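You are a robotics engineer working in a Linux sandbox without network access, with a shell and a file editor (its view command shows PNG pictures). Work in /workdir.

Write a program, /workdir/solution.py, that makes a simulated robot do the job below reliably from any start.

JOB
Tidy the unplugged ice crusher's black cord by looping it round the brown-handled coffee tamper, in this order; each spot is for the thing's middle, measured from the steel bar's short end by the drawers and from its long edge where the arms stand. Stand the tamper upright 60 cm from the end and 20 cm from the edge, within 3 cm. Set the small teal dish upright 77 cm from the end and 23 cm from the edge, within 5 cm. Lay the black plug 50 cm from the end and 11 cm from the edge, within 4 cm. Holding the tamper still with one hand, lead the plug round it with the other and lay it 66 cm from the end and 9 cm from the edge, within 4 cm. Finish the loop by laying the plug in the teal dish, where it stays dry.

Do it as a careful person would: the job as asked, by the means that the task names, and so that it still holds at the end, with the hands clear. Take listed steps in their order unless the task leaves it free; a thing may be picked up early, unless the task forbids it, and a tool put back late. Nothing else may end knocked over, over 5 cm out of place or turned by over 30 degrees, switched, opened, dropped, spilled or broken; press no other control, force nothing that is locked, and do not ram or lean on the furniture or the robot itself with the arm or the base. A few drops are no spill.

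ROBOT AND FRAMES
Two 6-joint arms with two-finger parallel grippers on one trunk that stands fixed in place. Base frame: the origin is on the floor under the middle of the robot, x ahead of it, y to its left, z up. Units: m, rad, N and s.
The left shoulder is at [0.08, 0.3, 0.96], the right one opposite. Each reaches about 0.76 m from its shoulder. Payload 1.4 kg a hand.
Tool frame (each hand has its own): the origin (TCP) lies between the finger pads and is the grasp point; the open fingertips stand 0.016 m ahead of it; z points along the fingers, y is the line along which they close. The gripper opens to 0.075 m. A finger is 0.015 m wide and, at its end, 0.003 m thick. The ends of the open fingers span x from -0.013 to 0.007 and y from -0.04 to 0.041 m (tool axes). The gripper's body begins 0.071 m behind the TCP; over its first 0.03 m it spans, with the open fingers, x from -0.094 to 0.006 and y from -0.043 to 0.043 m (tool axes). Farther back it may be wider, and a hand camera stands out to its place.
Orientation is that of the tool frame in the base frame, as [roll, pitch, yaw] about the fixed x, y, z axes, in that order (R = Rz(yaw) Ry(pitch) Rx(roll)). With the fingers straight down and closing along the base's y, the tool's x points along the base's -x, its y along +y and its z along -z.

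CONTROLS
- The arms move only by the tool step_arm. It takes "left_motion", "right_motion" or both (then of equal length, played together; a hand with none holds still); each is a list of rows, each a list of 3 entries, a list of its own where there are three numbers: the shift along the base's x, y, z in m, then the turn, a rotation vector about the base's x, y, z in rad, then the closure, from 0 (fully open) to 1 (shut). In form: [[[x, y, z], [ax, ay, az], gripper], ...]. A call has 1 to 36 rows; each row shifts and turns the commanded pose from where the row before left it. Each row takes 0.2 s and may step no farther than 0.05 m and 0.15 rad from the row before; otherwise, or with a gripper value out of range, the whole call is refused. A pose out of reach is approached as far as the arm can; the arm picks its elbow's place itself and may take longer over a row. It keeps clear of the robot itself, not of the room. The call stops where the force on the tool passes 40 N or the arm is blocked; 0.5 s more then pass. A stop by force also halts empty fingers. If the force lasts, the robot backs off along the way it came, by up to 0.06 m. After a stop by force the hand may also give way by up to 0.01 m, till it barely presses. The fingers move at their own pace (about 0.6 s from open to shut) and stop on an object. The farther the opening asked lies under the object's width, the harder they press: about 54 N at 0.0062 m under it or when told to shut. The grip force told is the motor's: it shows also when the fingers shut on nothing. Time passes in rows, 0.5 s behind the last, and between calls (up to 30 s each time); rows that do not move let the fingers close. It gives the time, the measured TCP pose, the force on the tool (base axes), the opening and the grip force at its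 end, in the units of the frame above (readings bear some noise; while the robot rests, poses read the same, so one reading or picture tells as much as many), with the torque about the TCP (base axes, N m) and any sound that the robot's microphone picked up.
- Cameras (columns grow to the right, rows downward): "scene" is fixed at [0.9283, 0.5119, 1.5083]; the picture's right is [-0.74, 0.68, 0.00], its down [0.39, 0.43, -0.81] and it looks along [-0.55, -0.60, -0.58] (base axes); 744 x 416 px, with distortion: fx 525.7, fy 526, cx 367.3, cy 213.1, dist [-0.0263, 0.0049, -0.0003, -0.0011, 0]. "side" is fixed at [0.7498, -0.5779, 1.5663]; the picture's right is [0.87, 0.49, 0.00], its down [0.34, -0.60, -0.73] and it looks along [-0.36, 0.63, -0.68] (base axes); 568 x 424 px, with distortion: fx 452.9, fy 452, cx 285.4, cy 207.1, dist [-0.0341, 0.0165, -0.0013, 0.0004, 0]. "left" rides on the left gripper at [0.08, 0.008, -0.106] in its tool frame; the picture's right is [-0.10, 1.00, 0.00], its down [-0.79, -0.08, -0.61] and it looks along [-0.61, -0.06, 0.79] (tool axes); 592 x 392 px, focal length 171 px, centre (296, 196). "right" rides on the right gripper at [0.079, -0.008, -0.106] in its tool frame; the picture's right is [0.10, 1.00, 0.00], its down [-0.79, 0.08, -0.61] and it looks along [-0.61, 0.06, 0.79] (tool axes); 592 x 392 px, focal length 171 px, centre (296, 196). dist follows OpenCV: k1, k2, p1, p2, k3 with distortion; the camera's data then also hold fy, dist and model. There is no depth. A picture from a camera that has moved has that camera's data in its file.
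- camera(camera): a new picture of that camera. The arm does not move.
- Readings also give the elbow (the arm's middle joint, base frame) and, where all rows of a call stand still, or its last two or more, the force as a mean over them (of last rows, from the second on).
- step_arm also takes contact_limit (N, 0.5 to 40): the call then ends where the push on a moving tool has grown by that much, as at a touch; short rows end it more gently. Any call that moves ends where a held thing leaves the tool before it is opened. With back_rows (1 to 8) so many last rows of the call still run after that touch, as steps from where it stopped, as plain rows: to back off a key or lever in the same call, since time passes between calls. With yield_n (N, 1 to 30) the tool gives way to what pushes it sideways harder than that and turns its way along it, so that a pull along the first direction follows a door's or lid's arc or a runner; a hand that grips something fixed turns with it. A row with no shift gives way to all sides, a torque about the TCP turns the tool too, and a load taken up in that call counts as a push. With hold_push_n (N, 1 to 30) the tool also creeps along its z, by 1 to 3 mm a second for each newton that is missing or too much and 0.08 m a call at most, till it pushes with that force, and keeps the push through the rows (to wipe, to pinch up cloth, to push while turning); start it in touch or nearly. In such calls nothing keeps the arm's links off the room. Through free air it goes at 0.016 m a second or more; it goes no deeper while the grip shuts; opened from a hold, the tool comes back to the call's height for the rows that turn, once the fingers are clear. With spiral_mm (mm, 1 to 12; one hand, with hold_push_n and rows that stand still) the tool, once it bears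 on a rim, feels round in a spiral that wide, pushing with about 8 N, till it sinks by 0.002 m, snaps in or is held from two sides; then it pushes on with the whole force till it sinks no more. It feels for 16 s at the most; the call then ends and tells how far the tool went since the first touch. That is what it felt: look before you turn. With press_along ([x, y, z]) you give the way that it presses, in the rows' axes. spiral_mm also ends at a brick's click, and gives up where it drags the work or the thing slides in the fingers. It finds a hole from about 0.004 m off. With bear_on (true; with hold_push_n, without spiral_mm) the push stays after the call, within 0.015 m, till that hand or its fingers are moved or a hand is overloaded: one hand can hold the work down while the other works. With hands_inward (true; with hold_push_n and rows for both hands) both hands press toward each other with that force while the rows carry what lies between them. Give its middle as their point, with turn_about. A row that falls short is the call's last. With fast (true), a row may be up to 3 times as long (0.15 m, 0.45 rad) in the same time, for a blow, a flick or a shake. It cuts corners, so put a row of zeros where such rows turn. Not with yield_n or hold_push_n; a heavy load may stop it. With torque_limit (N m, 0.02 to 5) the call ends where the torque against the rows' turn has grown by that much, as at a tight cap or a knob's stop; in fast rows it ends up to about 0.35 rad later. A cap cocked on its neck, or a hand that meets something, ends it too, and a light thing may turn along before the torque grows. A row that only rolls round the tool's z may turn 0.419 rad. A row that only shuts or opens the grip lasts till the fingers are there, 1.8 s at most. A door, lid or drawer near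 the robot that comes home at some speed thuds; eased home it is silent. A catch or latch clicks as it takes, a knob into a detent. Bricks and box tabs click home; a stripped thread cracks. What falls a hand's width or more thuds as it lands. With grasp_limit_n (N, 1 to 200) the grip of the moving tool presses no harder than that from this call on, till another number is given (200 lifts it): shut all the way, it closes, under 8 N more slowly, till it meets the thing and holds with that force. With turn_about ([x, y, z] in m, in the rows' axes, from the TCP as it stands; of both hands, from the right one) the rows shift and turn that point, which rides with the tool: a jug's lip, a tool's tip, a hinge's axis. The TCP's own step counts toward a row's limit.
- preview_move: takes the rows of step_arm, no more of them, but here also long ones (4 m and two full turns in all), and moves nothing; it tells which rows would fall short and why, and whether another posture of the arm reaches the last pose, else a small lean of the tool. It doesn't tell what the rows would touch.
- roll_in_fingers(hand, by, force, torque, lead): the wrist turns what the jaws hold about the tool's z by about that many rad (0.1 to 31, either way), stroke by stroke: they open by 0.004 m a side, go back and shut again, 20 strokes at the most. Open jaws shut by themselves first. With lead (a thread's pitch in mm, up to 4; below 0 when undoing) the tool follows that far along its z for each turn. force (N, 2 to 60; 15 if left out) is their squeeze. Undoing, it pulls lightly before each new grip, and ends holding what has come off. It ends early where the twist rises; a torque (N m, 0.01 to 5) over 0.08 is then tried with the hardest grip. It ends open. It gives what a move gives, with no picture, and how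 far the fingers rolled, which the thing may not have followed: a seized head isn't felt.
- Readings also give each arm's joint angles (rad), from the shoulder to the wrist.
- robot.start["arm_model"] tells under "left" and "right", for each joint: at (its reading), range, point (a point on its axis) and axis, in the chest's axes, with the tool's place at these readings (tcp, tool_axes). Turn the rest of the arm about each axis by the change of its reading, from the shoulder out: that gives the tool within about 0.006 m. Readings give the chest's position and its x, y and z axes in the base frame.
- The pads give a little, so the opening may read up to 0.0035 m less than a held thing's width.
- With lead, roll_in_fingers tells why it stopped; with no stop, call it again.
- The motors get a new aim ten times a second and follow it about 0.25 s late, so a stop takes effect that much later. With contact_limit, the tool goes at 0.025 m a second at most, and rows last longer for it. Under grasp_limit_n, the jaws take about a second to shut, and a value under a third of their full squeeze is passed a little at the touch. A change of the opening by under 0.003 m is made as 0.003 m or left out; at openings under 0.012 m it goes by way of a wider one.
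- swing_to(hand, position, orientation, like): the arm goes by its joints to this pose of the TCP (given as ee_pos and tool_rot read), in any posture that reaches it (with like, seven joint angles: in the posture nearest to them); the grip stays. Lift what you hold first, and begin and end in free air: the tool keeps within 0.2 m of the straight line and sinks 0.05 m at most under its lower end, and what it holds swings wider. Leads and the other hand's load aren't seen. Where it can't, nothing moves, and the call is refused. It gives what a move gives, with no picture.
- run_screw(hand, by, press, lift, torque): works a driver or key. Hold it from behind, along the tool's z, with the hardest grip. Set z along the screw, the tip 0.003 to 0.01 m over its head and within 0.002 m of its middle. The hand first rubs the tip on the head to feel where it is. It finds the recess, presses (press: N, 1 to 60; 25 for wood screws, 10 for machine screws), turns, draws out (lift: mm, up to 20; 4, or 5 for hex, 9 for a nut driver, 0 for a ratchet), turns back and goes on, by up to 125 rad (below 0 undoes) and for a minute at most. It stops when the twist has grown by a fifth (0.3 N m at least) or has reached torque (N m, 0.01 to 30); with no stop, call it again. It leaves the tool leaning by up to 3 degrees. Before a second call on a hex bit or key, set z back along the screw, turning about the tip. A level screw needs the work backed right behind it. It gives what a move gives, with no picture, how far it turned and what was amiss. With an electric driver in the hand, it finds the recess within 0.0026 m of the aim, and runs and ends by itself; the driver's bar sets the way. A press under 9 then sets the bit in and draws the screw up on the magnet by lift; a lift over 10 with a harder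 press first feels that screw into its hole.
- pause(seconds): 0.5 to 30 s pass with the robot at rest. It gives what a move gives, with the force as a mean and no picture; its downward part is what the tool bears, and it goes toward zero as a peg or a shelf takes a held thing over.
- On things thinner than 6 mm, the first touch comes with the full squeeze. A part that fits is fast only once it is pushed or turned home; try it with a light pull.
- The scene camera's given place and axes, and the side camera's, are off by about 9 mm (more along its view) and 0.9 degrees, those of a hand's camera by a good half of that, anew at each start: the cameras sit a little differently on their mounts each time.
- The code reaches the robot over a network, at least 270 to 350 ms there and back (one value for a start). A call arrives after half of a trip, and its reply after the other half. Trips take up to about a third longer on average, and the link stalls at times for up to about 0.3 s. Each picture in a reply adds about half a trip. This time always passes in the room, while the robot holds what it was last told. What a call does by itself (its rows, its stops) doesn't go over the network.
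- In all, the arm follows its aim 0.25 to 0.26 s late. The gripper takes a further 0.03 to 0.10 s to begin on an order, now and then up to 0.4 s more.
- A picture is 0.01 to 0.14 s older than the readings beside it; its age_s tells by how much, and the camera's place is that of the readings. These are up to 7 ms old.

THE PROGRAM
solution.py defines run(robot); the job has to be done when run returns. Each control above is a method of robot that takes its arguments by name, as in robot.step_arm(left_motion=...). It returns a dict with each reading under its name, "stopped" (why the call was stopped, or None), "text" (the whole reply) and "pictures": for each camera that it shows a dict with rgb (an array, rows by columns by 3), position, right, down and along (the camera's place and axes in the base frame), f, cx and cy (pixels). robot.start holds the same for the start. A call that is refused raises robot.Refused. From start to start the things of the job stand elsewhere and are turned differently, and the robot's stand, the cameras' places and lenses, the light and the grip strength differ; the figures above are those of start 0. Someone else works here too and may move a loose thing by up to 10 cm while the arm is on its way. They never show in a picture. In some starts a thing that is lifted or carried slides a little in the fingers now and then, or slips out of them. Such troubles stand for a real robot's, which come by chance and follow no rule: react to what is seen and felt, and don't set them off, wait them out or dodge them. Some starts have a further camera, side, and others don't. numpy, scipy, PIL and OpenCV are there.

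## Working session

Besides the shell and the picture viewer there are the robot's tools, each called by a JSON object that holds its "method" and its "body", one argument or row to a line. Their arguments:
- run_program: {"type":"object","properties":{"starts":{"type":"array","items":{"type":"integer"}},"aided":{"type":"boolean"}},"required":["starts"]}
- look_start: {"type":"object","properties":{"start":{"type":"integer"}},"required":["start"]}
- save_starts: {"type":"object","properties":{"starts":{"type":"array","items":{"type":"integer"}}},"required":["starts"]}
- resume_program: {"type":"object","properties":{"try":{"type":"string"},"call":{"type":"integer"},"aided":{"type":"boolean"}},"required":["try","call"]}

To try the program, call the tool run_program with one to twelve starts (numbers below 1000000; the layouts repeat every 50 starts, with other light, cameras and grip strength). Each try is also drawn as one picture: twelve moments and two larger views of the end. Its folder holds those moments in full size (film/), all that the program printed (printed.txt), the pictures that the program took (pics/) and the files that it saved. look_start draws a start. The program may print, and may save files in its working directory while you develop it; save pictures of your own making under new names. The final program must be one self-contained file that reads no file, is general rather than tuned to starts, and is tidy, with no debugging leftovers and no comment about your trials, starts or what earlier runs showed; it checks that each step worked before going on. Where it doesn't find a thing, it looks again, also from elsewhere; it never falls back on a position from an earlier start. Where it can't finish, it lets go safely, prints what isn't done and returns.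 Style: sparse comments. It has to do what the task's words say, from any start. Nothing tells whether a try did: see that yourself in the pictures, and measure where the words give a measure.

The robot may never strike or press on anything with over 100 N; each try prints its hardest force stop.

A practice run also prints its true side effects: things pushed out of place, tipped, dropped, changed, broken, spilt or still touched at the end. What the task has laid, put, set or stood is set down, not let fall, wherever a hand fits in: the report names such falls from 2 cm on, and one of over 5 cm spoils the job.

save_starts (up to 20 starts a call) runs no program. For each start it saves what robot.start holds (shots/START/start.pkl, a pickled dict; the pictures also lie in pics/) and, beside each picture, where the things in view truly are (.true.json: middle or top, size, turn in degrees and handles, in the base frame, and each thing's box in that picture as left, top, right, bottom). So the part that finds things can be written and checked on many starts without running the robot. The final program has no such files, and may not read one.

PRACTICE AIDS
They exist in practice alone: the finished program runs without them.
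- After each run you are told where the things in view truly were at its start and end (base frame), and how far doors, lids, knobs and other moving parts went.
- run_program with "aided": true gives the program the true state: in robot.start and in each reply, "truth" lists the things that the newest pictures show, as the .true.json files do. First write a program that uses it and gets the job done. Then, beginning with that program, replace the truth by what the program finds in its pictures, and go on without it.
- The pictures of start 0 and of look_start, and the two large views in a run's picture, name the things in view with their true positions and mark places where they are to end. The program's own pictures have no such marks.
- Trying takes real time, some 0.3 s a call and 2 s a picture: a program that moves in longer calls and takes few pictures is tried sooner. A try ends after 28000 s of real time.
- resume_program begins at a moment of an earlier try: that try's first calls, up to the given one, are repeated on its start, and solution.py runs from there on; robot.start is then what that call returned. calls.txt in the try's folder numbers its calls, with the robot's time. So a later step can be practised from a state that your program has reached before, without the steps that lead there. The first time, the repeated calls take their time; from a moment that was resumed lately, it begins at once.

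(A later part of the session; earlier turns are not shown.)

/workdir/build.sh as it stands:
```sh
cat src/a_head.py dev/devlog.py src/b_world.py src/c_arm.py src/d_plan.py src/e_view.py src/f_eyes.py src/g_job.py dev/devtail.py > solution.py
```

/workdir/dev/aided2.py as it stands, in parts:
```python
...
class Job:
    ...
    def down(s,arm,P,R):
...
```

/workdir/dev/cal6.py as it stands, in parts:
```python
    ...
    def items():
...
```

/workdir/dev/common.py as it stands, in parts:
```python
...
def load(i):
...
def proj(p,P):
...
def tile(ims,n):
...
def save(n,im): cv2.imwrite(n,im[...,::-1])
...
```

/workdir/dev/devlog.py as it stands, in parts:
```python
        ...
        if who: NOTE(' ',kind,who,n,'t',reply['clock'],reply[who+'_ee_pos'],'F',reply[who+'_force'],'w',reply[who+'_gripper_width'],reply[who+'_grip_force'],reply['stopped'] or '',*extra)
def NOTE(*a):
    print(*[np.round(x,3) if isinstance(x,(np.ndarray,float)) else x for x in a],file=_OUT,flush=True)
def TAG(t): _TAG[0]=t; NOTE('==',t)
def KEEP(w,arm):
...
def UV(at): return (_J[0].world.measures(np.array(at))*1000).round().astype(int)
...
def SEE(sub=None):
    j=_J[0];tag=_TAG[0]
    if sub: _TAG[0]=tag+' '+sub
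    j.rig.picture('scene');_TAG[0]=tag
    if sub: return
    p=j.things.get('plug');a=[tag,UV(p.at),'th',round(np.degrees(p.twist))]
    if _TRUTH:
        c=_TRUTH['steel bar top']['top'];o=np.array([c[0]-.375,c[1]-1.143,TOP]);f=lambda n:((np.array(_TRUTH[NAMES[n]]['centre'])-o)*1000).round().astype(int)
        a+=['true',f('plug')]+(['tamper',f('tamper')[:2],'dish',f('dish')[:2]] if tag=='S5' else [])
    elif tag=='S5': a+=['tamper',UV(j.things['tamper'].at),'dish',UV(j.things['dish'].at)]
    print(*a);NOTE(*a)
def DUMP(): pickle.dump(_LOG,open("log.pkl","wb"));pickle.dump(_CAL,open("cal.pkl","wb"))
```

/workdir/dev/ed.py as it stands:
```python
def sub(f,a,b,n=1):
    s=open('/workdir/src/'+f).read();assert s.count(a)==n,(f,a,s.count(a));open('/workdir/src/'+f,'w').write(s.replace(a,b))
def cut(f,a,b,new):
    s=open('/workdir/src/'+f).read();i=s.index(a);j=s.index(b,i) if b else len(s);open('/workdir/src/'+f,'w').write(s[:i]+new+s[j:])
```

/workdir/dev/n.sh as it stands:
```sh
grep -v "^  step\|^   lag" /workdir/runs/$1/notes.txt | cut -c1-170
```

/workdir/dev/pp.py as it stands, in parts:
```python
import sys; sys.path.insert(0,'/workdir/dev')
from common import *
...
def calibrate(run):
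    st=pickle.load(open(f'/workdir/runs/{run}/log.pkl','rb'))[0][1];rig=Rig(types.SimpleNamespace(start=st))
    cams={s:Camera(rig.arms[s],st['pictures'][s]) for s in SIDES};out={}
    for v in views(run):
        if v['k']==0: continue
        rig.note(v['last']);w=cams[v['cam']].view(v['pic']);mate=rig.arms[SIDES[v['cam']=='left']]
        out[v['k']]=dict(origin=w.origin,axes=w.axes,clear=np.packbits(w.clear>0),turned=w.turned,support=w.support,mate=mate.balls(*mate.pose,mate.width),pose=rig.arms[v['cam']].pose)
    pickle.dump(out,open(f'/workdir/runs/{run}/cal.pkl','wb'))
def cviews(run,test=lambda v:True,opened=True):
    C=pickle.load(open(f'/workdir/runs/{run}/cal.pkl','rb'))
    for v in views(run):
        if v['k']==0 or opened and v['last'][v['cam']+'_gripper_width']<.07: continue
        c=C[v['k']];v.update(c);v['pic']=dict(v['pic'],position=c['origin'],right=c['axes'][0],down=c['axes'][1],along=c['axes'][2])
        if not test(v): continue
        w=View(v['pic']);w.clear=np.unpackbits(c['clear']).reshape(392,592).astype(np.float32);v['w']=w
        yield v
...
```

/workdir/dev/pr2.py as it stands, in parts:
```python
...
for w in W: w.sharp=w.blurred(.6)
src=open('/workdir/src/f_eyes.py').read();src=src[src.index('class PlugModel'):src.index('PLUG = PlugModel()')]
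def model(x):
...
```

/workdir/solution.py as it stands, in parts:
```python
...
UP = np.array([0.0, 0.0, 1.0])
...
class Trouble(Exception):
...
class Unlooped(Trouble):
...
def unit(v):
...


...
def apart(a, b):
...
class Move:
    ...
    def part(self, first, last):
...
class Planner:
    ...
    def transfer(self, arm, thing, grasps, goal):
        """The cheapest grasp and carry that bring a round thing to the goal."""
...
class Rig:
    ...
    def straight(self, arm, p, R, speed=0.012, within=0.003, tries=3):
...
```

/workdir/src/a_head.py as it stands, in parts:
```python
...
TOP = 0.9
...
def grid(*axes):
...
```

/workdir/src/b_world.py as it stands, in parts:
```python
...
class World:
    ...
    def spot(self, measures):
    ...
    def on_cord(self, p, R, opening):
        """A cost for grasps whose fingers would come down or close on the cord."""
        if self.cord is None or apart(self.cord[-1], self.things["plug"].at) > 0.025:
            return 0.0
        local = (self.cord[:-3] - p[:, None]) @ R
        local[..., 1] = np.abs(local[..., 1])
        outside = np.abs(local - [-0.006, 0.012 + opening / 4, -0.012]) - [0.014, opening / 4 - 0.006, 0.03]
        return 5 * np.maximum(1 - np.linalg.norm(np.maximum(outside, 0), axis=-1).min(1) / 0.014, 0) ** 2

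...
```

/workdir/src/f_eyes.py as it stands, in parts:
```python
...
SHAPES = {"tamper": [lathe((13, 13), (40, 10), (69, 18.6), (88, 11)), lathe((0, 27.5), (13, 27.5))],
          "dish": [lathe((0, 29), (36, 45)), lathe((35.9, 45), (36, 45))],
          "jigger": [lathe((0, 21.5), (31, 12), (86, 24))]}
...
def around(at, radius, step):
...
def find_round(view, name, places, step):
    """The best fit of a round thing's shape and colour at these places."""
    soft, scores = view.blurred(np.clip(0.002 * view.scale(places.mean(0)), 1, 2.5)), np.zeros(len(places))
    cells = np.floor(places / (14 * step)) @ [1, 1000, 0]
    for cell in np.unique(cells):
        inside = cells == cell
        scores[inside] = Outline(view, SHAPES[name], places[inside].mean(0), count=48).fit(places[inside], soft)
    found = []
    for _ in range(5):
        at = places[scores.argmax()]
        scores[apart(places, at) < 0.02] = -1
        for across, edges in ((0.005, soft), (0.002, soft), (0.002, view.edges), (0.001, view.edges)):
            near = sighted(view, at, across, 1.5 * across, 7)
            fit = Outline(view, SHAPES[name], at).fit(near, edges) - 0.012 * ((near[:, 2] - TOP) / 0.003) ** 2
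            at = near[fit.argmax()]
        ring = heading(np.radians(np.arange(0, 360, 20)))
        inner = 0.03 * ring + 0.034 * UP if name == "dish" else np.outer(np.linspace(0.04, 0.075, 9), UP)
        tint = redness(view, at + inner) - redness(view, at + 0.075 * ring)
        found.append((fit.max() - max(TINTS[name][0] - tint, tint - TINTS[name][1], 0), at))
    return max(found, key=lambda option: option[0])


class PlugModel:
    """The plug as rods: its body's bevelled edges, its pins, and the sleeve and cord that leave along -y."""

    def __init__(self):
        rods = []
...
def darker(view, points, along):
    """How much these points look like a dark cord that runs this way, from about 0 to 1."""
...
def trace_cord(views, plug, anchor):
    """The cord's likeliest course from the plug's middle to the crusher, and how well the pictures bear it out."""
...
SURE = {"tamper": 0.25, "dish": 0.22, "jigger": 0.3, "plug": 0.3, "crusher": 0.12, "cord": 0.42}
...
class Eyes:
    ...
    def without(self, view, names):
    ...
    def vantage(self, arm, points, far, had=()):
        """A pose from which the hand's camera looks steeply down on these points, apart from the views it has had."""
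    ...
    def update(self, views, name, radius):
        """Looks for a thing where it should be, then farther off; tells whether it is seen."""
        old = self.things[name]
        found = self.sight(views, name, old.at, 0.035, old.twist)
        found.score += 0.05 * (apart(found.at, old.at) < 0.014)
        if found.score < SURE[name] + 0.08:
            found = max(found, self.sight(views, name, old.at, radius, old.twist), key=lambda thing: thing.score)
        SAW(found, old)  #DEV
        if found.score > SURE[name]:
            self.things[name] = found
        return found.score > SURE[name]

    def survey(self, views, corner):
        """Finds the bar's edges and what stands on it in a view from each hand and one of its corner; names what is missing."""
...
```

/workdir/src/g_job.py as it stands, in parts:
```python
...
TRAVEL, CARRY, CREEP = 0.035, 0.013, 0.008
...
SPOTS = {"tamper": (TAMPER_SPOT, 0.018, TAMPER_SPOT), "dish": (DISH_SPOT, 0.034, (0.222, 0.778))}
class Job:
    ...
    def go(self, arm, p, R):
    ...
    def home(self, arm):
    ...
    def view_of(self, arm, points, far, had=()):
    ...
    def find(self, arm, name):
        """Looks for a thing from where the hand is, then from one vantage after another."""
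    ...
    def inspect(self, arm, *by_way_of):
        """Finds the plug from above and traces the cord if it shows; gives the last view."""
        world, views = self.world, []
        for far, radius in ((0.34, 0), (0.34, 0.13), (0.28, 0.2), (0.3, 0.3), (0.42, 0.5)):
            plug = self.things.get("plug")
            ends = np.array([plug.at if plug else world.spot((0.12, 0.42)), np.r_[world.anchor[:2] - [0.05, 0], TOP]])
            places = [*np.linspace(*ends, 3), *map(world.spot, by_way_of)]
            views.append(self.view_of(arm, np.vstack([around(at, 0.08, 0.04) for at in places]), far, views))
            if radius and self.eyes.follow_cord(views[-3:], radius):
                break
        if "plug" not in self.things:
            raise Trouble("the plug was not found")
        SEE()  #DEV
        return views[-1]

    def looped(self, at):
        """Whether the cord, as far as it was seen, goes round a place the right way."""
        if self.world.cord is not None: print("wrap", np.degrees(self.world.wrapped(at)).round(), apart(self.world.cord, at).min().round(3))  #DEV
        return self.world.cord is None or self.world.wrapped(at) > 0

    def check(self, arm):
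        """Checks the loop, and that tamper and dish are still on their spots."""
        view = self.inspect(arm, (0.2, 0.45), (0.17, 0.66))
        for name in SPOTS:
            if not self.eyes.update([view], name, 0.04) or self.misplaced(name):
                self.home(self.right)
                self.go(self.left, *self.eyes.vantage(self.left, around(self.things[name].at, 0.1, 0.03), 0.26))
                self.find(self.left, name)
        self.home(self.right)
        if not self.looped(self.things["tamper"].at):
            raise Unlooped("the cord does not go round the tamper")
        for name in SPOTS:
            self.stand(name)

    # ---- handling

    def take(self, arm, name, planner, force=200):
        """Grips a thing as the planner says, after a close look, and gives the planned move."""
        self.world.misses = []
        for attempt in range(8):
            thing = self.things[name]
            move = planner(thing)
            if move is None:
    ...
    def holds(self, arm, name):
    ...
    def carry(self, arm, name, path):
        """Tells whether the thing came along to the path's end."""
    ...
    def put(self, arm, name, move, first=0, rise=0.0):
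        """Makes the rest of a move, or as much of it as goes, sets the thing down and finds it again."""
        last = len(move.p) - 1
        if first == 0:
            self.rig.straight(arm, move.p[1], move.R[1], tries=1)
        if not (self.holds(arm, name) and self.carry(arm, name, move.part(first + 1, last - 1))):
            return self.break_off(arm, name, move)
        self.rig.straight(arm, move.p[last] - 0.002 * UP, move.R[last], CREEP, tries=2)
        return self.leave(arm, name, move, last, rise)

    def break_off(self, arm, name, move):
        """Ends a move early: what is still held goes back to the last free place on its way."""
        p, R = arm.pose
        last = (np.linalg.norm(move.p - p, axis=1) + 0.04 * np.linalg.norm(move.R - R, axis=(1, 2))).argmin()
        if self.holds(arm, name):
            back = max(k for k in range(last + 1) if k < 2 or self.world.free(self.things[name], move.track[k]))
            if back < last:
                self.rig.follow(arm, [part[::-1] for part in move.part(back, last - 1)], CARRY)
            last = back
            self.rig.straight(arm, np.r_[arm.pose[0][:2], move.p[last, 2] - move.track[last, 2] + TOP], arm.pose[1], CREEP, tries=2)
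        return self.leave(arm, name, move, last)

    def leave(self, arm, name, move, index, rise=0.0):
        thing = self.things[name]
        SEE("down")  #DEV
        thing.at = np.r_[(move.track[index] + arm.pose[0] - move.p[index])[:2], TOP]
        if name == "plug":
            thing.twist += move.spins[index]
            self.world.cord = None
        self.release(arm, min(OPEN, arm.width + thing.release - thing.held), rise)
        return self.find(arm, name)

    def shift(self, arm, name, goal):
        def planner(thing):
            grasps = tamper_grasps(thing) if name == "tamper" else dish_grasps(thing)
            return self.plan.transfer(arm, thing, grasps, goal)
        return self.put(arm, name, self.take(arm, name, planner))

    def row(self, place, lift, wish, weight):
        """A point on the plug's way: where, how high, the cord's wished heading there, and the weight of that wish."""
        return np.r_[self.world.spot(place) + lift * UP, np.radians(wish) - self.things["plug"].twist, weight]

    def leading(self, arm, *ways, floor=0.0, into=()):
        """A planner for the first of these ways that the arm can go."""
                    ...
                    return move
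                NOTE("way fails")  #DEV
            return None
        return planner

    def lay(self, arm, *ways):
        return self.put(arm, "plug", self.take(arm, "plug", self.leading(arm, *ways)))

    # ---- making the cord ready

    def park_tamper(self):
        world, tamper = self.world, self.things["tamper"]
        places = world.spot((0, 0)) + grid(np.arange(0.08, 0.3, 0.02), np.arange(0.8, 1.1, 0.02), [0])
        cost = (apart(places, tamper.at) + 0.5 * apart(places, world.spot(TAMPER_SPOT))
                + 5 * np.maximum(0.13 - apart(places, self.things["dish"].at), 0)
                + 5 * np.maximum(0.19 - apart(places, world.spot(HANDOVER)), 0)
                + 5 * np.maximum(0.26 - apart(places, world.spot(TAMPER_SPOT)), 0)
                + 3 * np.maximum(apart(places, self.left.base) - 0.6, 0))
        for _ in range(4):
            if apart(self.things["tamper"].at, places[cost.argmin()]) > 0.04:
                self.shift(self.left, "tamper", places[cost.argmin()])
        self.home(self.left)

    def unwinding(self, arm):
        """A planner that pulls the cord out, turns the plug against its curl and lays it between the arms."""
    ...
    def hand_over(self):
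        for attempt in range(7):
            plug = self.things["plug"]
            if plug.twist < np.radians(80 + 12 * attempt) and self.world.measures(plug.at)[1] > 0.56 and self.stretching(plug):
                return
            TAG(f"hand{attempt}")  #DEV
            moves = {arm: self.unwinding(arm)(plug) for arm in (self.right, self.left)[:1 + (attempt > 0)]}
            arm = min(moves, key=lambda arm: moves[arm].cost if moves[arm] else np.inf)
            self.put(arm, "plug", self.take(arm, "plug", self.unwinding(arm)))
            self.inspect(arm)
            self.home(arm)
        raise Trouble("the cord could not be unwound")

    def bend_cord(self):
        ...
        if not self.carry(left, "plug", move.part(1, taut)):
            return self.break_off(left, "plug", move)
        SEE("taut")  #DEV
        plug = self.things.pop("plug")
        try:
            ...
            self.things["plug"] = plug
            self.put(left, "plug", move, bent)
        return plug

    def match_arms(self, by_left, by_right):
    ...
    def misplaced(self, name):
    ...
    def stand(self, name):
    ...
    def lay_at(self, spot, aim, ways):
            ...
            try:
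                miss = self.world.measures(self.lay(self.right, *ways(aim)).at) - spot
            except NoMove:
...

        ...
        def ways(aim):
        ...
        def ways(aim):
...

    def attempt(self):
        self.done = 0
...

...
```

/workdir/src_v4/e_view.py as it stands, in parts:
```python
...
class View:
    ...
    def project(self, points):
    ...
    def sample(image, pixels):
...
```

```bash
cd /workdir; python3 - <<'E'
import sys;sys.path.insert(0,'/workdir/dev')
from ed import *
open('/workdir/src/f_eyes.py','a').write('''
    def in_dish(self, views):
        """Whether the cord runs in over the dish's rim."""
        dish, views = self.things["dish"].at, [self.without(view, SHAPES) for view in views]
        course, support = trace_cord(views, dish + 0.025 * UP, self.world.anchor)
        self.world.cord = course if support > SURE["cord"] else None
        near, along = np.abs(apart(course, dish) - 0.068) < 0.023, unit(np.gradient(course, axis=0))
        NOTE("rim", np.mean([darker(view, course[near], along[near]) for view in views]), support)  #DEV
        return np.mean([darker(view, course[near], along[near]) for view in views]) > 0.48
''')
sub('b_world.py','''        if self.cord is None or apart(self.cord[-1], self.things["plug"].at) > 0.025:
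''','''        if self.cord is None:
''')
sub('f_eyes.py','''            self.things[name] = found
        return found.score''','''            self.things[name] = found
            if name == "plug" and apart(found.at, old.at) > 0.025:
                self.world.cord = None
        return found.score''')
cut('g_job.py','    def check(self, arm):','    # ---- handling','''    def review(self, view):
        """Finds tamper and dish in a view, and looks more closely at one that isn't seen on its spot."""
        for name in SPOTS:
            if not self.eyes.update([view], name, 0.04) or self.misplaced(name):
                self.home(self.right)
                self.go(self.left, *self.eyes.vantage(self.left, around(self.things[name].at, 0.1, 0.03), 0.26))
                self.find(self.left, name)

    def check(self, arm):
        """Checks the loop, and puts tamper and dish back if they have left their spots."""
        self.review(self.inspect(arm, (0.2, 0.45), (0.17, 0.66)))
        self.home(self.right)
        if not self.looped(self.things["tamper"].at):
            raise Unlooped("the cord does not go round the tamper")
        for name in SPOTS:
            self.stand(name)

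    def plug_in_dish(self):
        points, views = np.vstack([around(self.things[name].at, 0.1, 0.04) for name in ("dish", "dish", "tamper")]), []
        for far in (0.3, 0.32, 0.28):
            views.append(self.view_of(self.left, points, far, views))
            if len(views) == 1:
                self.review(views[0])
            elif self.eyes.in_dish(views[-2:]):
                return True
        return False

''')
sub('g_job.py','''        """Makes the rest of a move, or as much of it as goes, sets the thing down and finds it again."""''','''        """Makes the rest of a move, or as much of it as goes, and sets the thing down."""''')
sub('g_job.py','''        if not (self.holds(arm, name) and self.carry(arm, name, move.part(first + 1, last - 1))):
            return self.break_off(arm, name, move)
        self.rig.straight(arm, move.p[last] - 0.002 * UP, move.R[last], CREEP, tries=2)
        return self.leave(arm, name, move, last, rise)
''','''        if self.holds(arm, name) and self.carry(arm, name, move.part(first + 1, last - 1)):
            self.rig.straight(arm, move.p[last] - 0.002 * UP, move.R[last], CREEP, tries=2)
            self.leave(arm, name, move, last, rise)
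        else:
            self.break_off(arm, name, move)
''')
sub('g_job.py','        return self.leave(arm, name, move, last)\n','        self.leave(arm, name, move, last)\n')
sub('g_job.py','''rise)
        return self.find(arm, name)
''','''rise)

    def move(self, arm, name, planner):
        self.put(arm, name, self.take(arm, name, planner))
        return self.find(arm, name)
''')
cut('g_job.py','    def shift(self','    def row(self','''    def shift(self, name, goal):
        grasps = tamper_grasps if name == "tamper" else dish_grasps
        self.move(self.left, name, lambda thing: self.plan.transfer(self.left, thing, grasps(thing), goal))

''')
sub('g_job.py','self.shift(self.left, ','self.shift(',2)
cut('g_job.py','    def lay(self, arm','    # ---- making','')
sub('g_job.py','self.lay(self.right, *ways(aim)).at','self.move(self.right, "plug", self.leading(self.right, *ways(aim))).at')
sub('g_job.py','self.put(arm, "plug", self.take(arm, "plug", self.unwinding(arm)))','self.move(arm, "plug", self.unwinding(arm))')
sub('g_job.py','''            return self.break_off(left, "plug", move)
''','''            self.break_off(left, "plug", move)
            return
''')
sub('g_job.py','''            self.put(left, "plug", move, bent)
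        return plug
''','''            self.put(left, "plug", move, bent)
''')
sub('g_job.py','''            self.home(self.left)
            seen = self.things["plug"].at
''','''            seen = self.find(self.left, "plug").at
            self.home(self.left)
''')
cut('g_job.py','''        for _ in range(4):
            move = self.take(self.left, "plug", planner)''','    def attempt(self','''        for _ in range(5):
            if "plug" in self.things:
                self.put(self.left, "plug", self.take(self.left, "plug", planner), rise=0.025)
            inside = self.plug_in_dish()
            SEE()  #DEV
            if inside:
                self.things.pop("plug", None)
            else:
                self.inspect(self.left)
            if not self.looped(self.things["tamper"].at):
                raise Trouble("the cord does not go round the tamper")
            if inside and not any(map(self.misplaced, SPOTS)):
                return
            for name in SPOTS:
                self.stand(name)
        raise Trouble("the plug is not in the dish")

''')
sub('g_job.py','''            if radius and self.eyes.follow_cord''','''            if radius and self.eyes.follow_cord''')
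s=open('/workdir/dev/devlog.py').read()
s=s.replace("p=j.things.get('plug');a=[tag,UV(p.at),'th',round(np.degrees(p.twist))]","p=j.things.get('plug');a=[tag,UV(p.at),'th',round(np.degrees(p.twist))] if p else [tag]")
s=s.replace("    print(*a);NOTE(*a)","    NOTE(*a)\n    if tag[0]=='S': _OUTS[tag]=a\n    else: print(*a)")
s=s.replace('_ERR=[]','_OUTS={}').replace('def DUMP(): ','def DUMP(): [print(*a) for a in _OUTS.values()];')
open('/workdir/dev/devlog.py','w').write(s)
sub('g_job.py','if self.world.cord is not None: print("wrap"','if self.world.cord is not None: NOTE("wrap"')
E
sh build.sh; python3 -c "import ast;ast.parse(open('solution.py').read())"; python3 dev/thtab.py 2>/dev/null | head -5 | cut -c1-600
```

```text
(no output)
```

{"method": "run_program", "body": {
  "starts": [153,154,177,155,196,162],
  "aided": true
}}

```text
start 153: the program ran to its end; ended at 483 s after 225 calls; force stops 0; side effects: jigger copper tipped; jigger copper was pushed out of place; picture: runs/027_start153/film.png
truly, at the start (base frame, m): coffee tamper middle [0.522, 0.104, 0.944], turned -60.0 degrees; steel bar top top [0.78, 0.5, 0.9], turned -90.0 degrees; olive dish middle [0.646, 0.31, 0.918], turned 173.0 degrees; ice crusher plug middle [0.616, -0.18, 0.919], turned 54.0 degrees; copper jigger middle [0.5, -0.35, 0.943], turned 90.0 degrees; spoon drawer middle [0.623, -0.35, 0.722], slid to 0.0 (shut 0.0, open 0.46); juice carton middle [0.515, 0.288, 0.596], turned -92.0 degrees; ice crusher cord middle [0.646, -0.174, 0.93]; juice carton middle [0.512, 0.378, 0.596], turned -89.0 degrees; juice carton middle [0.512, 0.171, 0.596], turned -93.0 degrees; juice cupboard door middle [0.41, 0.189, 0.474], turned to 0.0 degrees (shut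 0.0, open 105.0)
truly, at the end (base frame, m): coffee tamper middle [0.511, 0.302, 0.944], turned -60.0 degrees; steel bar top top [0.78, 0.5, 0.9], turned -90.0 degrees; olive dish middle [0.646, 0.31, 0.918], turned 173.0 degrees; ice crusher plug middle [0.544, 0.102, 0.918], turned 117.0 degrees; copper jigger middle [0.512, -0.351, 0.923], turned 159.0 degrees; lid middle [0.515, 0.288, 0.711], turned -92.0 degrees; ice crusher cord middle [0.593, -0.054, 0.937]
truly, parts that move: spoon drawer slides from 0 (shut) to 460 (open) mm: 0 at the start, 0 to 0 on the way, 0 at the end; juice cupboard door turns from 0 (shut) to 105 (open) degrees: 0 at the start, 0 to 0 on the way, 0 at the end; ice crusher hopper drawer slides from 0 (shut) to 170 (open) mm: 0 at the start, 0 to 0 on the way, 0 at the end
start [208 460] th 327 true [211 463  19]
carry fell short
hand0 [138 486] th 221 true [139 491  19]
carry d pose is now the measured one
hand1 [135 497] th 211 true [137 504  19]
carry fell short
hand2 [148 505] th 192 true [149 512  20]
carry fell short
hand3 [132 508] th 185 true [133 515  16]
carry fell short
hand4 [ 85 454] th -511 true [ 80 457  18]
Stopped: the plug is not to be seen where it can be taken
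Not done: stand the tamper; set the dish; lay the plug on its first spot; lead it round the tamper; lay it in the dish

start 154: the program ran to its end; ended at 114 s after 52 calls; force stops 0; side effects: none; picture: runs/027_start154/film.png
truly, at the start (base frame, m): coffee tamper middle [0.46, 0.002, 0.944], turned 57.0 degrees; steel bar top top [0.78, 0.4, 0.9], turned -90.0 degrees; olive dish middle [0.466, 0.233, 0.918], turned 33.0 degrees; ice crusher plug middle [0.698, -0.321, 0.919], turned 42.0 degrees; copper jigger middle [0.5, -0.45, 0.943], turned 90.0 degrees; teaspoon middle [0.492, -0.325, 0.692], turned -78.0 degrees; juice carton middle [0.512, 0.278, 0.596], turned -89.0 degrees; juice carton middle [0.515, 0.188, 0.596], turned -92.0 degrees; spoon drawer middle [0.623, -0.45, 0.722], slid to 0.0 (shut 0.0, open 0.46); ice maker flap middle [0.391, 0.615, 0.671], turned to -0.0 degrees (shut 0.0, open 95.0); fork middle [0.504, -0.563, 0.696], turned -108.0 degrees; ice crusher cord middle [0.702, -0.291, 0.951]; juice carton middle [0.512, 0.071, 0.596], turned -93.0 degrees
truly, at the end (base frame, m): coffee tamper middle [0.63, 0.112, 0.944], turned 57.0 degrees; steel bar top top [0.78, 0.4, 0.9], turned -90.0 degrees; olive dish middle [0.466, 0.233, 0.918], turned 33.0 degrees; ice crusher plug middle [0.735, -0.291, 0.919], turned 83.0 degrees; copper jigger middle [0.5, -0.45, 0.943], turned 90.0 degrees; lid middle [0.512, 0.278, 0.711], turned -89.0 degrees; ice crusher cord middle [0.737, -0.261, 0.953]
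truly, parts that move: spoon drawer slides from 0 (shut) to 460 (open) mm: 0 at the start, 0 to 0 on the way, 0 at the end; ice maker flap turns from 0 (shut) to 95 (open) degrees: -0 at the start, -0 to -0 on the way, -0 at the end; ice crusher hopper drawer slides from 0 (shut) to 170 (open) mm: 0 at the start, 0 to 0 on the way, 0 at the end
start [296 424] th -50 true [293 422  19]
missed plug 0.0035
Stopped: the right hand can't move the plug
Not done: stand the tamper; set the dish; lay the plug on its first spot; lead it round the tamper; lay it in the dish

start 177: the program ran to its end; ended at 645 s after 353 calls; force stops 0; side effects: none; picture: runs/027_start177/film.png
truly, at the start (base frame, m): coffee tamper middle [0.447, -0.037, 0.944], turned -113.0 degrees; steel bar top top [0.73, 0.4, 0.9], turned -90.0 degrees; olive dish middle [0.488, 0.249, 0.918], turned -150.0 degrees; ice crusher plug middle [0.663, -0.346, 0.919], turned 46.0 degrees; copper jigger middle [0.45, -0.45, 0.943], turned 90.0 degrees; juice carton middle [0.462, 0.278, 0.596], turned -89.0 degrees; ice crusher cord middle [0.639, -0.324, 0.917]; spoon drawer middle [0.573, -0.45, 0.722], slid to 0.0 (shut 0.0, open 0.46); juice carton middle [0.465, 0.188, 0.596], turned -92.0 degrees; ice maker flap middle [0.341, 0.615, 0.671], turned to -0.0 degrees (shut 0.0, open 95.0); juice carton middle [0.462, 0.071, 0.596], turned -93.0 degrees
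truly, at the end (base frame, m): coffee tamper middle [0.558, -0.145, 0.944], turned -132.0 degrees; steel bar top top [0.73, 0.4, 0.9], turned -90.0 degrees; olive dish middle [0.585, 0.034, 0.918], turned -137.0 degrees; ice crusher plug middle [0.594, 0.027, 0.931], turned 0.0 degrees; copper jigger middle [0.45, -0.45, 0.943], turned 90.0 degrees; ice crusher cord middle [0.57, -0.136, 0.924]; teaspoon middle [0.442, -0.325, 0.692], turned -78.0 degrees
truly, parts that move: spoon drawer slides from 0 (shut) to 460 (open) mm: 0 at the start, 0 to 0 on the way, 0 at the end; ice maker flap turns from 0 (shut) to 95 (open) degrees: -0 at the start, -0 to -0 on the way, -0 at the end; ice crusher hopper drawer slides from 0 (shut) to 170 (open) mm: 0 at the start, 0 to 0 on the way, 0 at the end
start [305 393] th 309 true [308 397  19]
carry d pose is now the measured one
hand0 [249 412] th 322 true [247 414  19]
hand1 [146 675] th 187 true [144 675  19]
hand2 [ 60 752] th 63 true [ 58 752  19]
bend [ 85 596] th -66 true [ 84 598  21]
S3 [107 493] th -35 true [106 493  21]
S4 [ 85 660] th -69 true [ 85 661  21]
S5 [234 771] th -56 true [239 770  31] tamper [203 598] dish [230 777]

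start 155: the program ran to its end; ended at 699 s after 379 calls; force stops 0; side effects: none; picture: runs/027_start155/film.png
truly, at the start (base frame, m): coffee tamper middle [0.507, 0.002, 0.944], turned -143.0 degrees; steel bar top top [0.78, 0.45, 0.9], turned -90.0 degrees; olive dish middle [0.657, 0.281, 0.918], turned 51.0 degrees; ice crusher plug middle [0.652, -0.191, 0.919], turned 9.0 degrees; copper jigger middle [0.5, -0.4, 0.943], turned 90.0 degrees; ice crusher cord middle [0.63, -0.201, 0.923]; juice carton middle [0.512, 0.328, 0.596], turned -89.0 degrees; spoon drawer middle [0.623, -0.4, 0.722], slid to 0.0 (shut 0.0, open 0.46); juice carton middle [0.515, 0.238, 0.596], turned -92.0 degrees; juice carton middle [0.512, 0.121, 0.596], turned -93.0 degrees; bar spoon middle [0.661, -0.37, 0.689], turned -97.0 degrees; ice maker flap middle [0.391, 0.665, 0.671], turned to -0.0 degrees (shut 0.0, open 95.0)
truly, at the end (base frame, m): coffee tamper middle [0.603, -0.097, 0.944], turned -144.0 degrees; steel bar top top [0.78, 0.45, 0.9], turned -90.0 degrees; olive dish middle [0.629, 0.086, 0.918], turned 41.0 degrees; ice crusher plug middle [0.627, 0.082, 0.92], turned 8.0 degrees; copper jigger middle [0.5, -0.4, 0.943], turned 90.0 degrees; ice crusher cord middle [0.609, -0.077, 0.968]; lid middle [0.515, 0.238, 0.711], turned -92.0 degrees
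truly, parts that move: spoon drawer slides from 0 (shut) to 460 (open) mm: 0 at the start, 0 to 0 on the way, 0 at the end; ice maker flap turns from 0 (shut) to 95 (open) degrees: -0 at the start, -0 to -0 on the way, -0 at the end; ice crusher hopper drawer slides from 0 (shut) to 170 (open) mm: 0 at the start, 0 to 0 on the way, 0 at the end; ice crusher switch turns from 0 (shut) to 44 (open) degrees: -0 at the start, -0 to -0 on the way, -0 at the end
start [251 498] th 278 true [247 502  19]
hand0 [145 634] th 221 true [138 631  20]
hand1 [ 62 742] th 52 true [ 56 742  16]
bend [ 84 579] th -54 true [ 82 582  18]
carry d pose is now the measured one
carry d pose is now the measured one
S3 [ 90 507] th -165 true [ 90 512  20]
S4 [ 86 660] th -34 true [ 83 659  17]
S5 [231 777] th -57 true [222 775  20] tamper [198 596] dish [224 779]

start 196: the program ran to its end; ended at 862 s after 394 calls; force stops 0; side effects: none; picture: runs/027_start196/film.png
truly, at the start (base frame, m): coffee tamper middle [0.457, -0.013, 0.944], turned -147.0 degrees; steel bar top top [0.78, 0.5, 0.9], turned -90.0 degrees; olive dish middle [0.465, 0.239, 0.918], turned 66.0 degrees; ice crusher plug middle [0.617, -0.135, 0.921], turned 73.0 degrees; copper jigger middle [0.5, -0.35, 0.943], turned 90.0 degrees; spoon drawer middle [0.623, -0.35, 0.722], slid to 0.0 (shut 0.0, open 0.46); ice crusher cord middle [0.657, -0.147, 0.952]; juice cupboard door middle [0.41, 0.189, 0.474], turned to 0.0 degrees (shut 0.0, open 105.0)
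truly, at the end (base frame, m): coffee tamper middle [0.603, -0.036, 0.944], turned -138.0 degrees; steel bar top top [0.78, 0.5, 0.9], turned -90.0 degrees; olive dish middle [0.621, 0.131, 0.918], turned 66.0 degrees; ice crusher plug middle [0.609, 0.131, 0.925], turned 0.0 degrees; copper jigger middle [0.5, -0.35, 0.943], turned 90.0 degrees; lid middle [0.515, 0.288, 0.711], turned -92.0 degrees
truly, parts that move: spoon drawer slides from 0 (shut) to 460 (open) mm: 0 at the start, 0 to 0 on the way, 0 at the end; juice cupboard door turns from 0 (shut) to 105 (open) degrees: 0 at the start, 0 to 0 on the way, 0 at the end; ice crusher hopper drawer slides from 0 (shut) to 170 (open) mm: 0 at the start, 0 to 0 on the way, -0 at the end
start [213 507] th 343 true [212 508  21]
missed plug 0.0
hand0 [152 694] th 275 true [151 692  21]
carry fell short
hand1 [ 86 654] th 162 true [ 85 653  21]
carry fell short
hand2 [ 90 633] th 132 true [ 88 634  19]
carry fell short
hand3 [ 55 604] th 82 true [ 54 606  20]
bend [ 80 580] th -413 true [ 80 582  18]
S3 [ 98 453] th -370 true [ 95 453  18]
S4 [ 80 636] th 20 true [ 79 638  18]
S5 [224 775] th -61 true [204 774  25] tamper [198 607] dish [216 774]

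start 162: the program ran to its end; ended at 393 s after 188 calls; force stops 0; side effects: none; picture: runs/027_start162/film.png
truly, at the start (base frame, m): coffee tamper middle [0.49, -0.011, 0.944], turned -141.0 degrees; steel bar top top [0.78, 0.45, 0.9], turned -90.0 degrees; olive dish middle [0.618, 0.172, 0.918], turned -47.0 degrees; ice crusher plug middle [0.659, -0.305, 0.919], turned 83.0 degrees; copper jigger middle [0.5, -0.4, 0.943], turned 90.0 degrees; juice carton middle [0.512, 0.328, 0.596], turned -89.0 degrees; spoon drawer middle [0.623, -0.4, 0.722], slid to 0.0 (shut 0.0, open 0.46); juice carton middle [0.515, 0.238, 0.596], turned -92.0 degrees; ice crusher cord middle [0.703, -0.234, 0.953]; juice carton middle [0.512, 0.121, 0.596], turned -93.0 degrees; ice maker flap middle [0.391, 0.665, 0.671], turned to -0.0 degrees (shut 0.0, open 95.0)
truly, at the end (base frame, m): coffee tamper middle [0.668, -0.085, 0.944], turned -142.0 degrees; steel bar top top [0.78, 0.45, 0.9], turned -90.0 degrees; olive dish middle [0.635, 0.095, 0.918], turned -42.0 degrees; ice crusher plug middle [0.526, -0.191, 0.919], turned 40.0 degrees; copper jigger middle [0.5, -0.4, 0.943], turned 90.0 degrees; ice crusher cord middle [0.624, -0.228, 0.952]; lid middle [0.512, 0.328, 0.711], turned -89.0 degrees; lid middle [0.515, 0.238, 0.711], turned -92.0 degrees
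truly, parts that move: spoon drawer slides from 0 (shut) to 460 (open) mm: 0 at the start, 0 to 0 on the way, 0 at the end; ice maker flap turns from 0 (shut) to 95 (open) degrees: -0 at the start, -0 to -0 on the way, -0 at the end; ice crusher hopper drawer slides from 0 (shut) to 170 (open) mm: 0 at the start, 0 to 0 on the way, 0 at the end; napkin drawer slides from 0 (shut) to 460 (open) mm: 0 at the start, 0 to 0 on the way, 0 at the end
start [256 378] th -8 true [254 388  19]
hand0 [ 93 735] th -117 true [ 94 749  21]
bend [ 93 572] th -70 true [ 92 582  19]
Stopped: the left hand can't move the tamper
Not done: lead it round the tamper; lay it in the dish
S3 [121 494] th -51 true [121 502  19]
```

```bash
cd /workdir; sh dev/n.sh 027_start153 | grep -v "^twists\|^lips" | awk '/== start/,0' | cut -c1-110 | head -64; SC=.55 NOSCENE=1 python3 dev/saw.py 027_start153 4,5,12-26 4
```

```text
== start
saw 8 plug 0.33 [209 459] was None -38 err [-1. -0.]
cord 0.22 468 plug -38
saw 8 plug 0.33 [209 459] was None -38 err [-1. -0.]
saw 9 plug 0.35 [209 459] was [209 459] -37 err [-1.  0.]
cord 0.3 -252 plug -37
saw 9 plug 0.35 [209 459] was None -37 err [-1.  0.]
saw 10 plug 0.41 [209 460] was [209 459] -37 err [-1.  1.]
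cord 0.2 -252 plug -37
saw 10 plug 0.41 [209 460] was None -37 err [-1.  1.]
saw 11 plug 0.4 [208 460] was [209 460] -33 err [-2.  1.]
cord 0.42 324 plug -33
saw 11 plug 0.4 [208 460] was None -33 err [-2.  1.]
start [208 460] th 327 true [211 463  19]
== park
plan tamper left 0.0 tilt 46.0 y [-0.438  0.899  0.   ]
saw 13 tamper 0.46 [115 740] was [117 743]  err [-1. -3.]
saw 16 tamper 0.41 [103 937] was [102 940]  err [-2. -4.]
== hand0
plan plug right 39.563 tilt 48.0 y [-0.652  0.694  0.305]
saw 17 plug 0.36 [211 460] was [208 460] 324 err [1. 1.]
saw 20 plug 0.33 [132 491] was [146 450] 210 err [-5.  4.]
saw 22 plug 0.41 [138 486] was [132 491] 221 err [ 0. -1.]
cord 0.62 220 plug 221
saw 22 plug 0.41 [138 486] was None 221 err [ 0. -1.]
hand0 [138 486] th 221 true [139 491  19]
== hand1
plan plug right 7.753 tilt 12.0 y [-0.725 -0.678 -0.121]
saw 24 plug 0.46 [137 486] was [138 486] 218 err [-0. -1.]
saw 27 plug 0.42 [139 500] was [133 495] 211 err [3. 0.]
saw 29 plug 0.46 [135 497] was [139 500] 211 err [-1. -3.]
cord 0.63 212 plug 211
saw 29 plug 0.46 [135 497] was None 211 err [-1. -3.]
hand1 [135 497] th 211 true [137 504  19]
== hand2
plan plug right 12.329 tilt 20.0 y [-0.829 -0.545 -0.127]
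saw 31 plug 0.43 [136 499] was [135 497] 211 err [ 0. -1.]
saw 34 plug 0.47 [136 507] was [132 514] 183 err [ 1. -0.]
saw 36 plug 0.51 [148 505] was [136 507] 192 err [ 0. -3.]
cord 0.53 188 plug 192
saw 36 plug 0.51 [148 505] was None 192 err [ 0. -3.]
hand2 [148 505] th 192 true [149 512  20]
== hand3
plan plug right 23.391 tilt 40.0 y [-0.984  0.175 -0.028]
saw 38 plug 0.41 [149 507] was [148 505] 190 err [ 1. -1.]
saw 41 plug 0.36 [130 515] was [155 514] 178 err [-0. -3.]
saw 43 plug 0.46 [132 508] was [130 515] 185 err [ 0. -3.]
cord 0.54 172 plug 185
saw 43 plug 0.46 [132 508] was None 185 err [ 0. -3.]
hand3 [132 508] th 185 true [133 515  16]
== hand4
plan plug left 18.441 tilt 52.0 y [ 0.052  0.996 -0.067]
saw 45 plug 0.4 [129 492] was [132 508] 189 err [-2. -3.]
saw 48 plug 0.28 [ 82 452] was [ 50 477] 206 err [ 4. -1.]
saw 49 plug 0.36 [ 84 450] was [ 50 477] 207 err [ 5. -3.]
saw 51 plug 0.4 [ 84 452] was [ 84 450] 212 err [ 6. -1.]
cord 0.44 -388 plug 212
saw 51 plug 0.4 [ 84 452] was None 212 err [ 6. -1.]
hand4 [ 85 454] th -511 true [ 80 457  18]
== hand5
plan plug right 150.572 tilt 36.0 y [ 0.856  0.516 -0.014]
saw 53 plug 0.45 [ 90 437] was [ 85 454] -503 err [ 11. -16.]
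saw 56 plug 0.22 [148 688] was [104 707] -352 err [ 10. -53.]
saw 57 plug 0.28 [142 740] was [104 707] -462 err [ 4. -1.]
```

View /workdir/view/m.png

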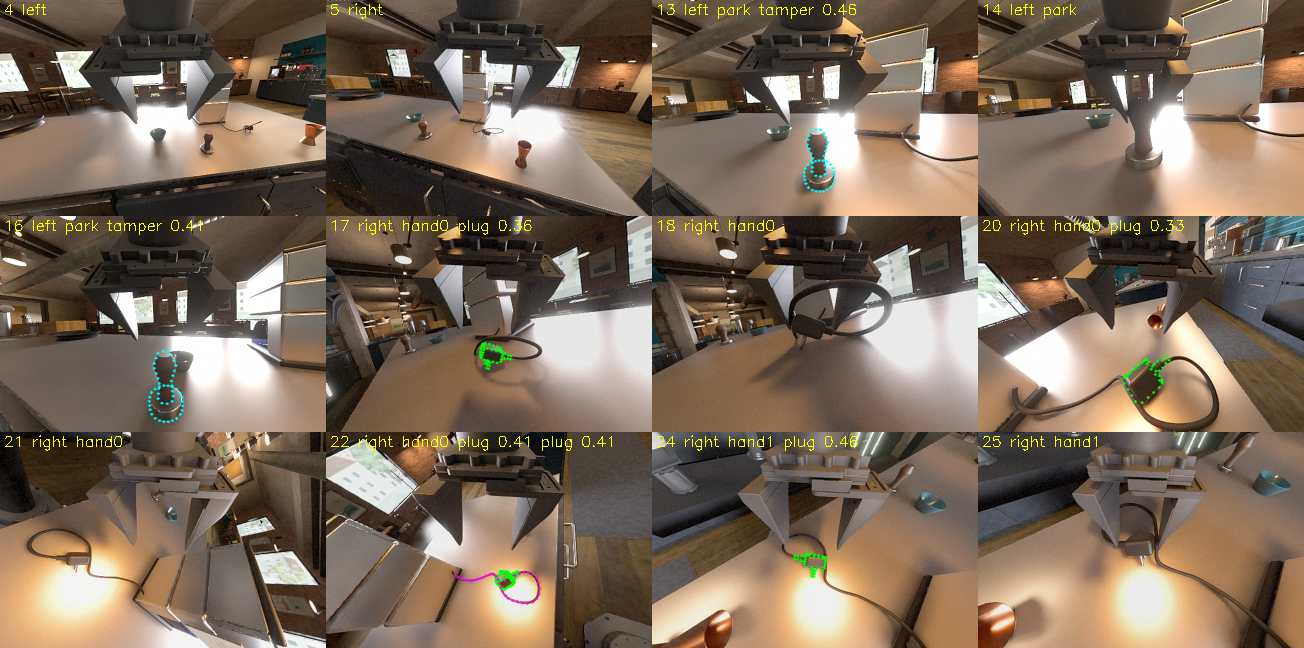

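```bash
cd /workdir; cat > dev/sc.py <<'E'
# sc.py RUN[:tagfilter]... : enlarged crops round the cord from the scene pictures (and steep hand views with H=1)
from pp import *
ims=[];S=int(os.environ.get('S',210))
for a in sys.argv[1:]:
    run,_,flt=a.partition(':');run=glob.glob(f'/workdir/runs/*{run}')[-1]
    L=pickle.load(open(run+'/log.pkl','rb'));C=pickle.load(open(run+'/cal.pkl','rb'));c=None
    for k,e in enumerate(L):
        for t in e[1].get('truth') or []:
            if t['name']=='steel bar top': c=np.array([t['top'][0]-.375,t['top'][1]-1.143,TOP])
    if c is None: c=np.array(json.load(open(run+'/origin.json'))+[TOP])
    for k,e in enumerate(L):
        if k==0 or flt and not any(e[0].startswith(f) or f==str(k) for f in flt.split(',')): continue
        cam,p=next(iter(e[1]['pictures'].items()))
        if cam=='scene' and not os.environ.get('H'):
            q=proj(p,c+[.18,.56,.03])[0];r=.27*p['f']/np.linalg.norm(c+[.18,.56,.03]-p['position'])
            im=cv2.warpAffine(p['rgb'],np.array([[S/r/2,0,S/2-q[0]*S/r/2],[0,S/r/2,S*.42-q[1]*S/r/2]]),(S,int(S*.84)),flags=cv2.INTER_CUBIC)
        elif cam!='scene' and os.environ.get('H') and k in C and (C[k]['origin'][2]>1.12 or str(k) in flt.split(',')):
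            v=C[k];w=View(dict(p,position=v['origin'],right=v['axes'][0],down=v['axes'][1],along=v['axes'][2]))
            P=c+grid(np.linspace(.38,-.04,int(S*.76)),np.linspace(.85,.3,S),[.01]);im=View.sample(p['rgb'],w.project(P).reshape(-1,S,2))
        else: continue
        im=(255*(im/255.)**.7).astype(np.uint8);cv2.putText(im,f"{k} {e[0]}",(2,11),0,.4,(255,255,0),1);ims.append(im)
save('/workdir/view/m.png',tile(ims,1280//S))
E
python3 dev/sc.py 027_start155:start,hand,bend,S 027_start196:start,hand,bend,S
```

```text
(no output)
```

View /workdir/view/m.png

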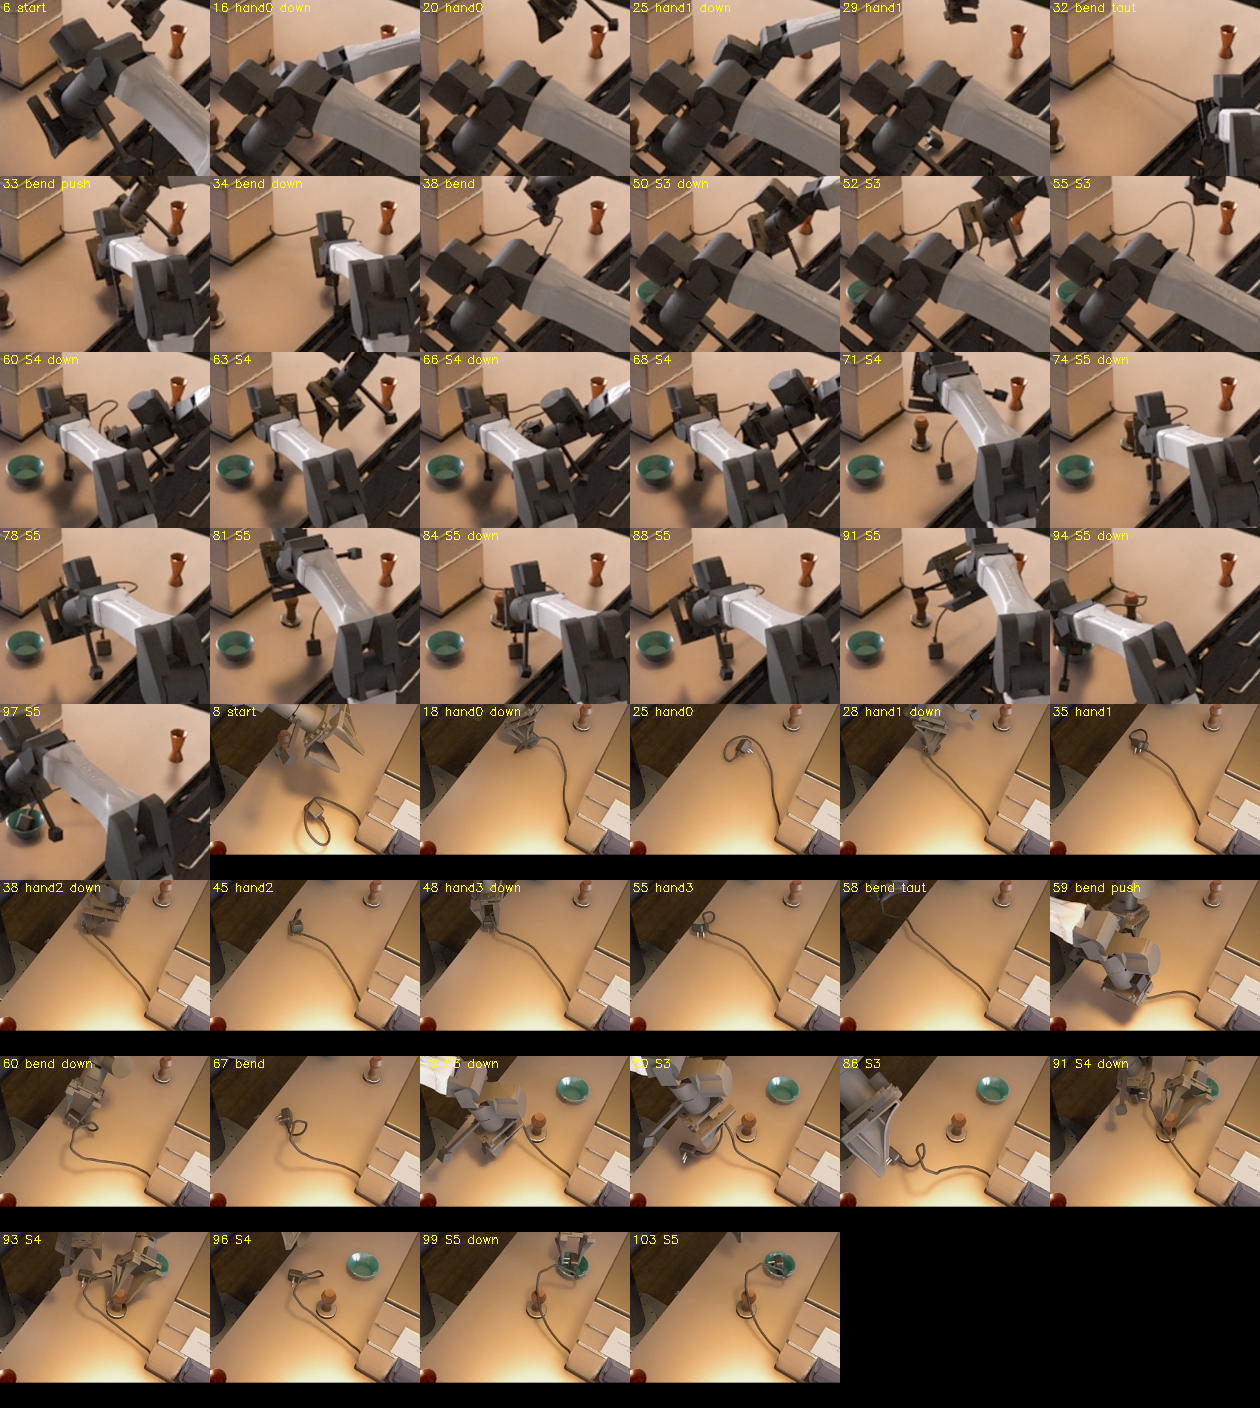

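```bash
cd /workdir; cat > dev/zc.py <<'E'
# zc.py RUN:tags ... : hand views re-aimed at the plug, upright
from pp import *
ims=[];S=int(os.environ.get('S',256));R=float(os.environ.get('R',.16));N=int(os.environ.get('N',99))
for a in sys.argv[1:]:
    run,_,flt=a.partition(':');run=os.path.basename(glob.glob(f'/workdir/runs/*{run}')[-1]);n=0
    L=pickle.load(open(f'/workdir/runs/{run}/log.pkl','rb'));C=pickle.load(open(f'/workdir/runs/{run}/cal.pkl','rb'));at=None
    ks=[k for p in flt.split(',') if p[:1].isdigit() for k in range(int(p.split('-')[0]),int(p.split('-')[-1])+1)]
    for k,e in enumerate(L):
        t=[t for t in e[1].get('truth') or [] if t['name']=='ice crusher plug']
        s=[s for s in C.get(k,{}).get('saw',[]) if s['name']=='plug' and s['score']>.3]
        at=np.array(t[0]['centre']) if t else s[-1]['at']+.02*UP if s else at
        if k not in C or at is None or not(k in ks or e[0] in flt.split(',')): continue
        n+=1
        if n>N: break
        p=next(iter(e[1]['pictures'].values()));v=C[k];w=View(dict(p,position=v['origin'],right=v['axes'][0],down=v['axes'][1],along=v['axes'][2]))
        d=np.linalg.norm(at-w.origin);ray=(at-w.origin)/d;side=unit(np.cross(ray,unit(UP+[.7,0,0])));dn=np.cross(ray,side);r=min(R,.7*d)
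        g=grid(np.linspace(-r*.75,r*.75,S*3//4),np.linspace(-r,r,S));q=w.project(at+g@np.array([dn,side])).reshape(-1,S,2).astype(np.float32)
        im=(255*(cv2.remap(p['rgb'],q,None,cv2.INTER_CUBIC)/255.)**.7).astype(np.uint8)
        if not os.environ.get('BARE'):
          for s in v['saw']:
            if s['course'] is not None:
                c=s['course']-w.origin;c=c*(d/(c@ray))[:,None]
                for x,y in zip(c@side,c@dn): cv2.circle(im,(int(S/2+x/r*S/2),int(S*3/8+y/r*S/2)),1,(255,0,255),-1)
        cv2.putText(im,f"{run[9:]} {k} {e[0]}",(2,11),0,.4,(255,255,0),1);ims.append(im)
save('/workdir/view/m.png',tile(ims,1280//S))
E
BARE=1 python3 dev/zc.py 027_start153:7,8,11,17,18 027_start154:4,5,6,14,15 027_start177:4,5,12,13,14 027_start155:4,5,13,14,15 027_start196:4,5,7,14,16 027_start162:4,5,6,14,15; sh dev/n.sh 027_start154 | awk '/== start/,0' | grep -v "^twists" | cut -c1-100
```

```text
== start
saw 5 plug 0.37 [295 424] was None -52 err [ 1. -0.]
cord 0.31 -60 plug -52
saw 5 plug 0.37 [295 424] was None -52 err [ 1. -0.]
saw 6 plug 0.45 [295 424] was [295 424] -49 err [ 0. -0.]
cord 0.37 -60 plug -49
saw 6 plug 0.45 [295 424] was None -49 err [ 0. -0.]
saw 7 plug 0.44 [295 426] was [295 424] -49 err [1. 2.]
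cord 0.2 -52 plug -49
saw 7 plug 0.44 [295 426] was None -49 err [1. 2.]
saw 8 plug 0.45 [296 424] was [295 426] -50 err [ 2. -0.]
cord 0.4 -52 plug -50
saw 8 plug 0.45 [296 424] was None -50 err [ 2. -0.]
start [296 424] th -50 true [293 422  19]
== park
plan tamper left 0.0 tilt 46.0 y [0.174 0.985 0.   ]
saw 10 tamper 0.37 [ 52 748] was [ 55 744]  err [-5.  1.]
saw 13 tamper 0.42 [222 857] was [221 859]  err [-4.  0.]
== hand0
plan plug right 1.13 tilt 52.0 y [0.546 0.809 0.218]
saw 14 plug 0.57 [302 430] was [296 424] -52 err [4. 4.]
saw 16 plug 0.47 [331 457] was [302 430] -9 err [-1.  3.]
way fails
```

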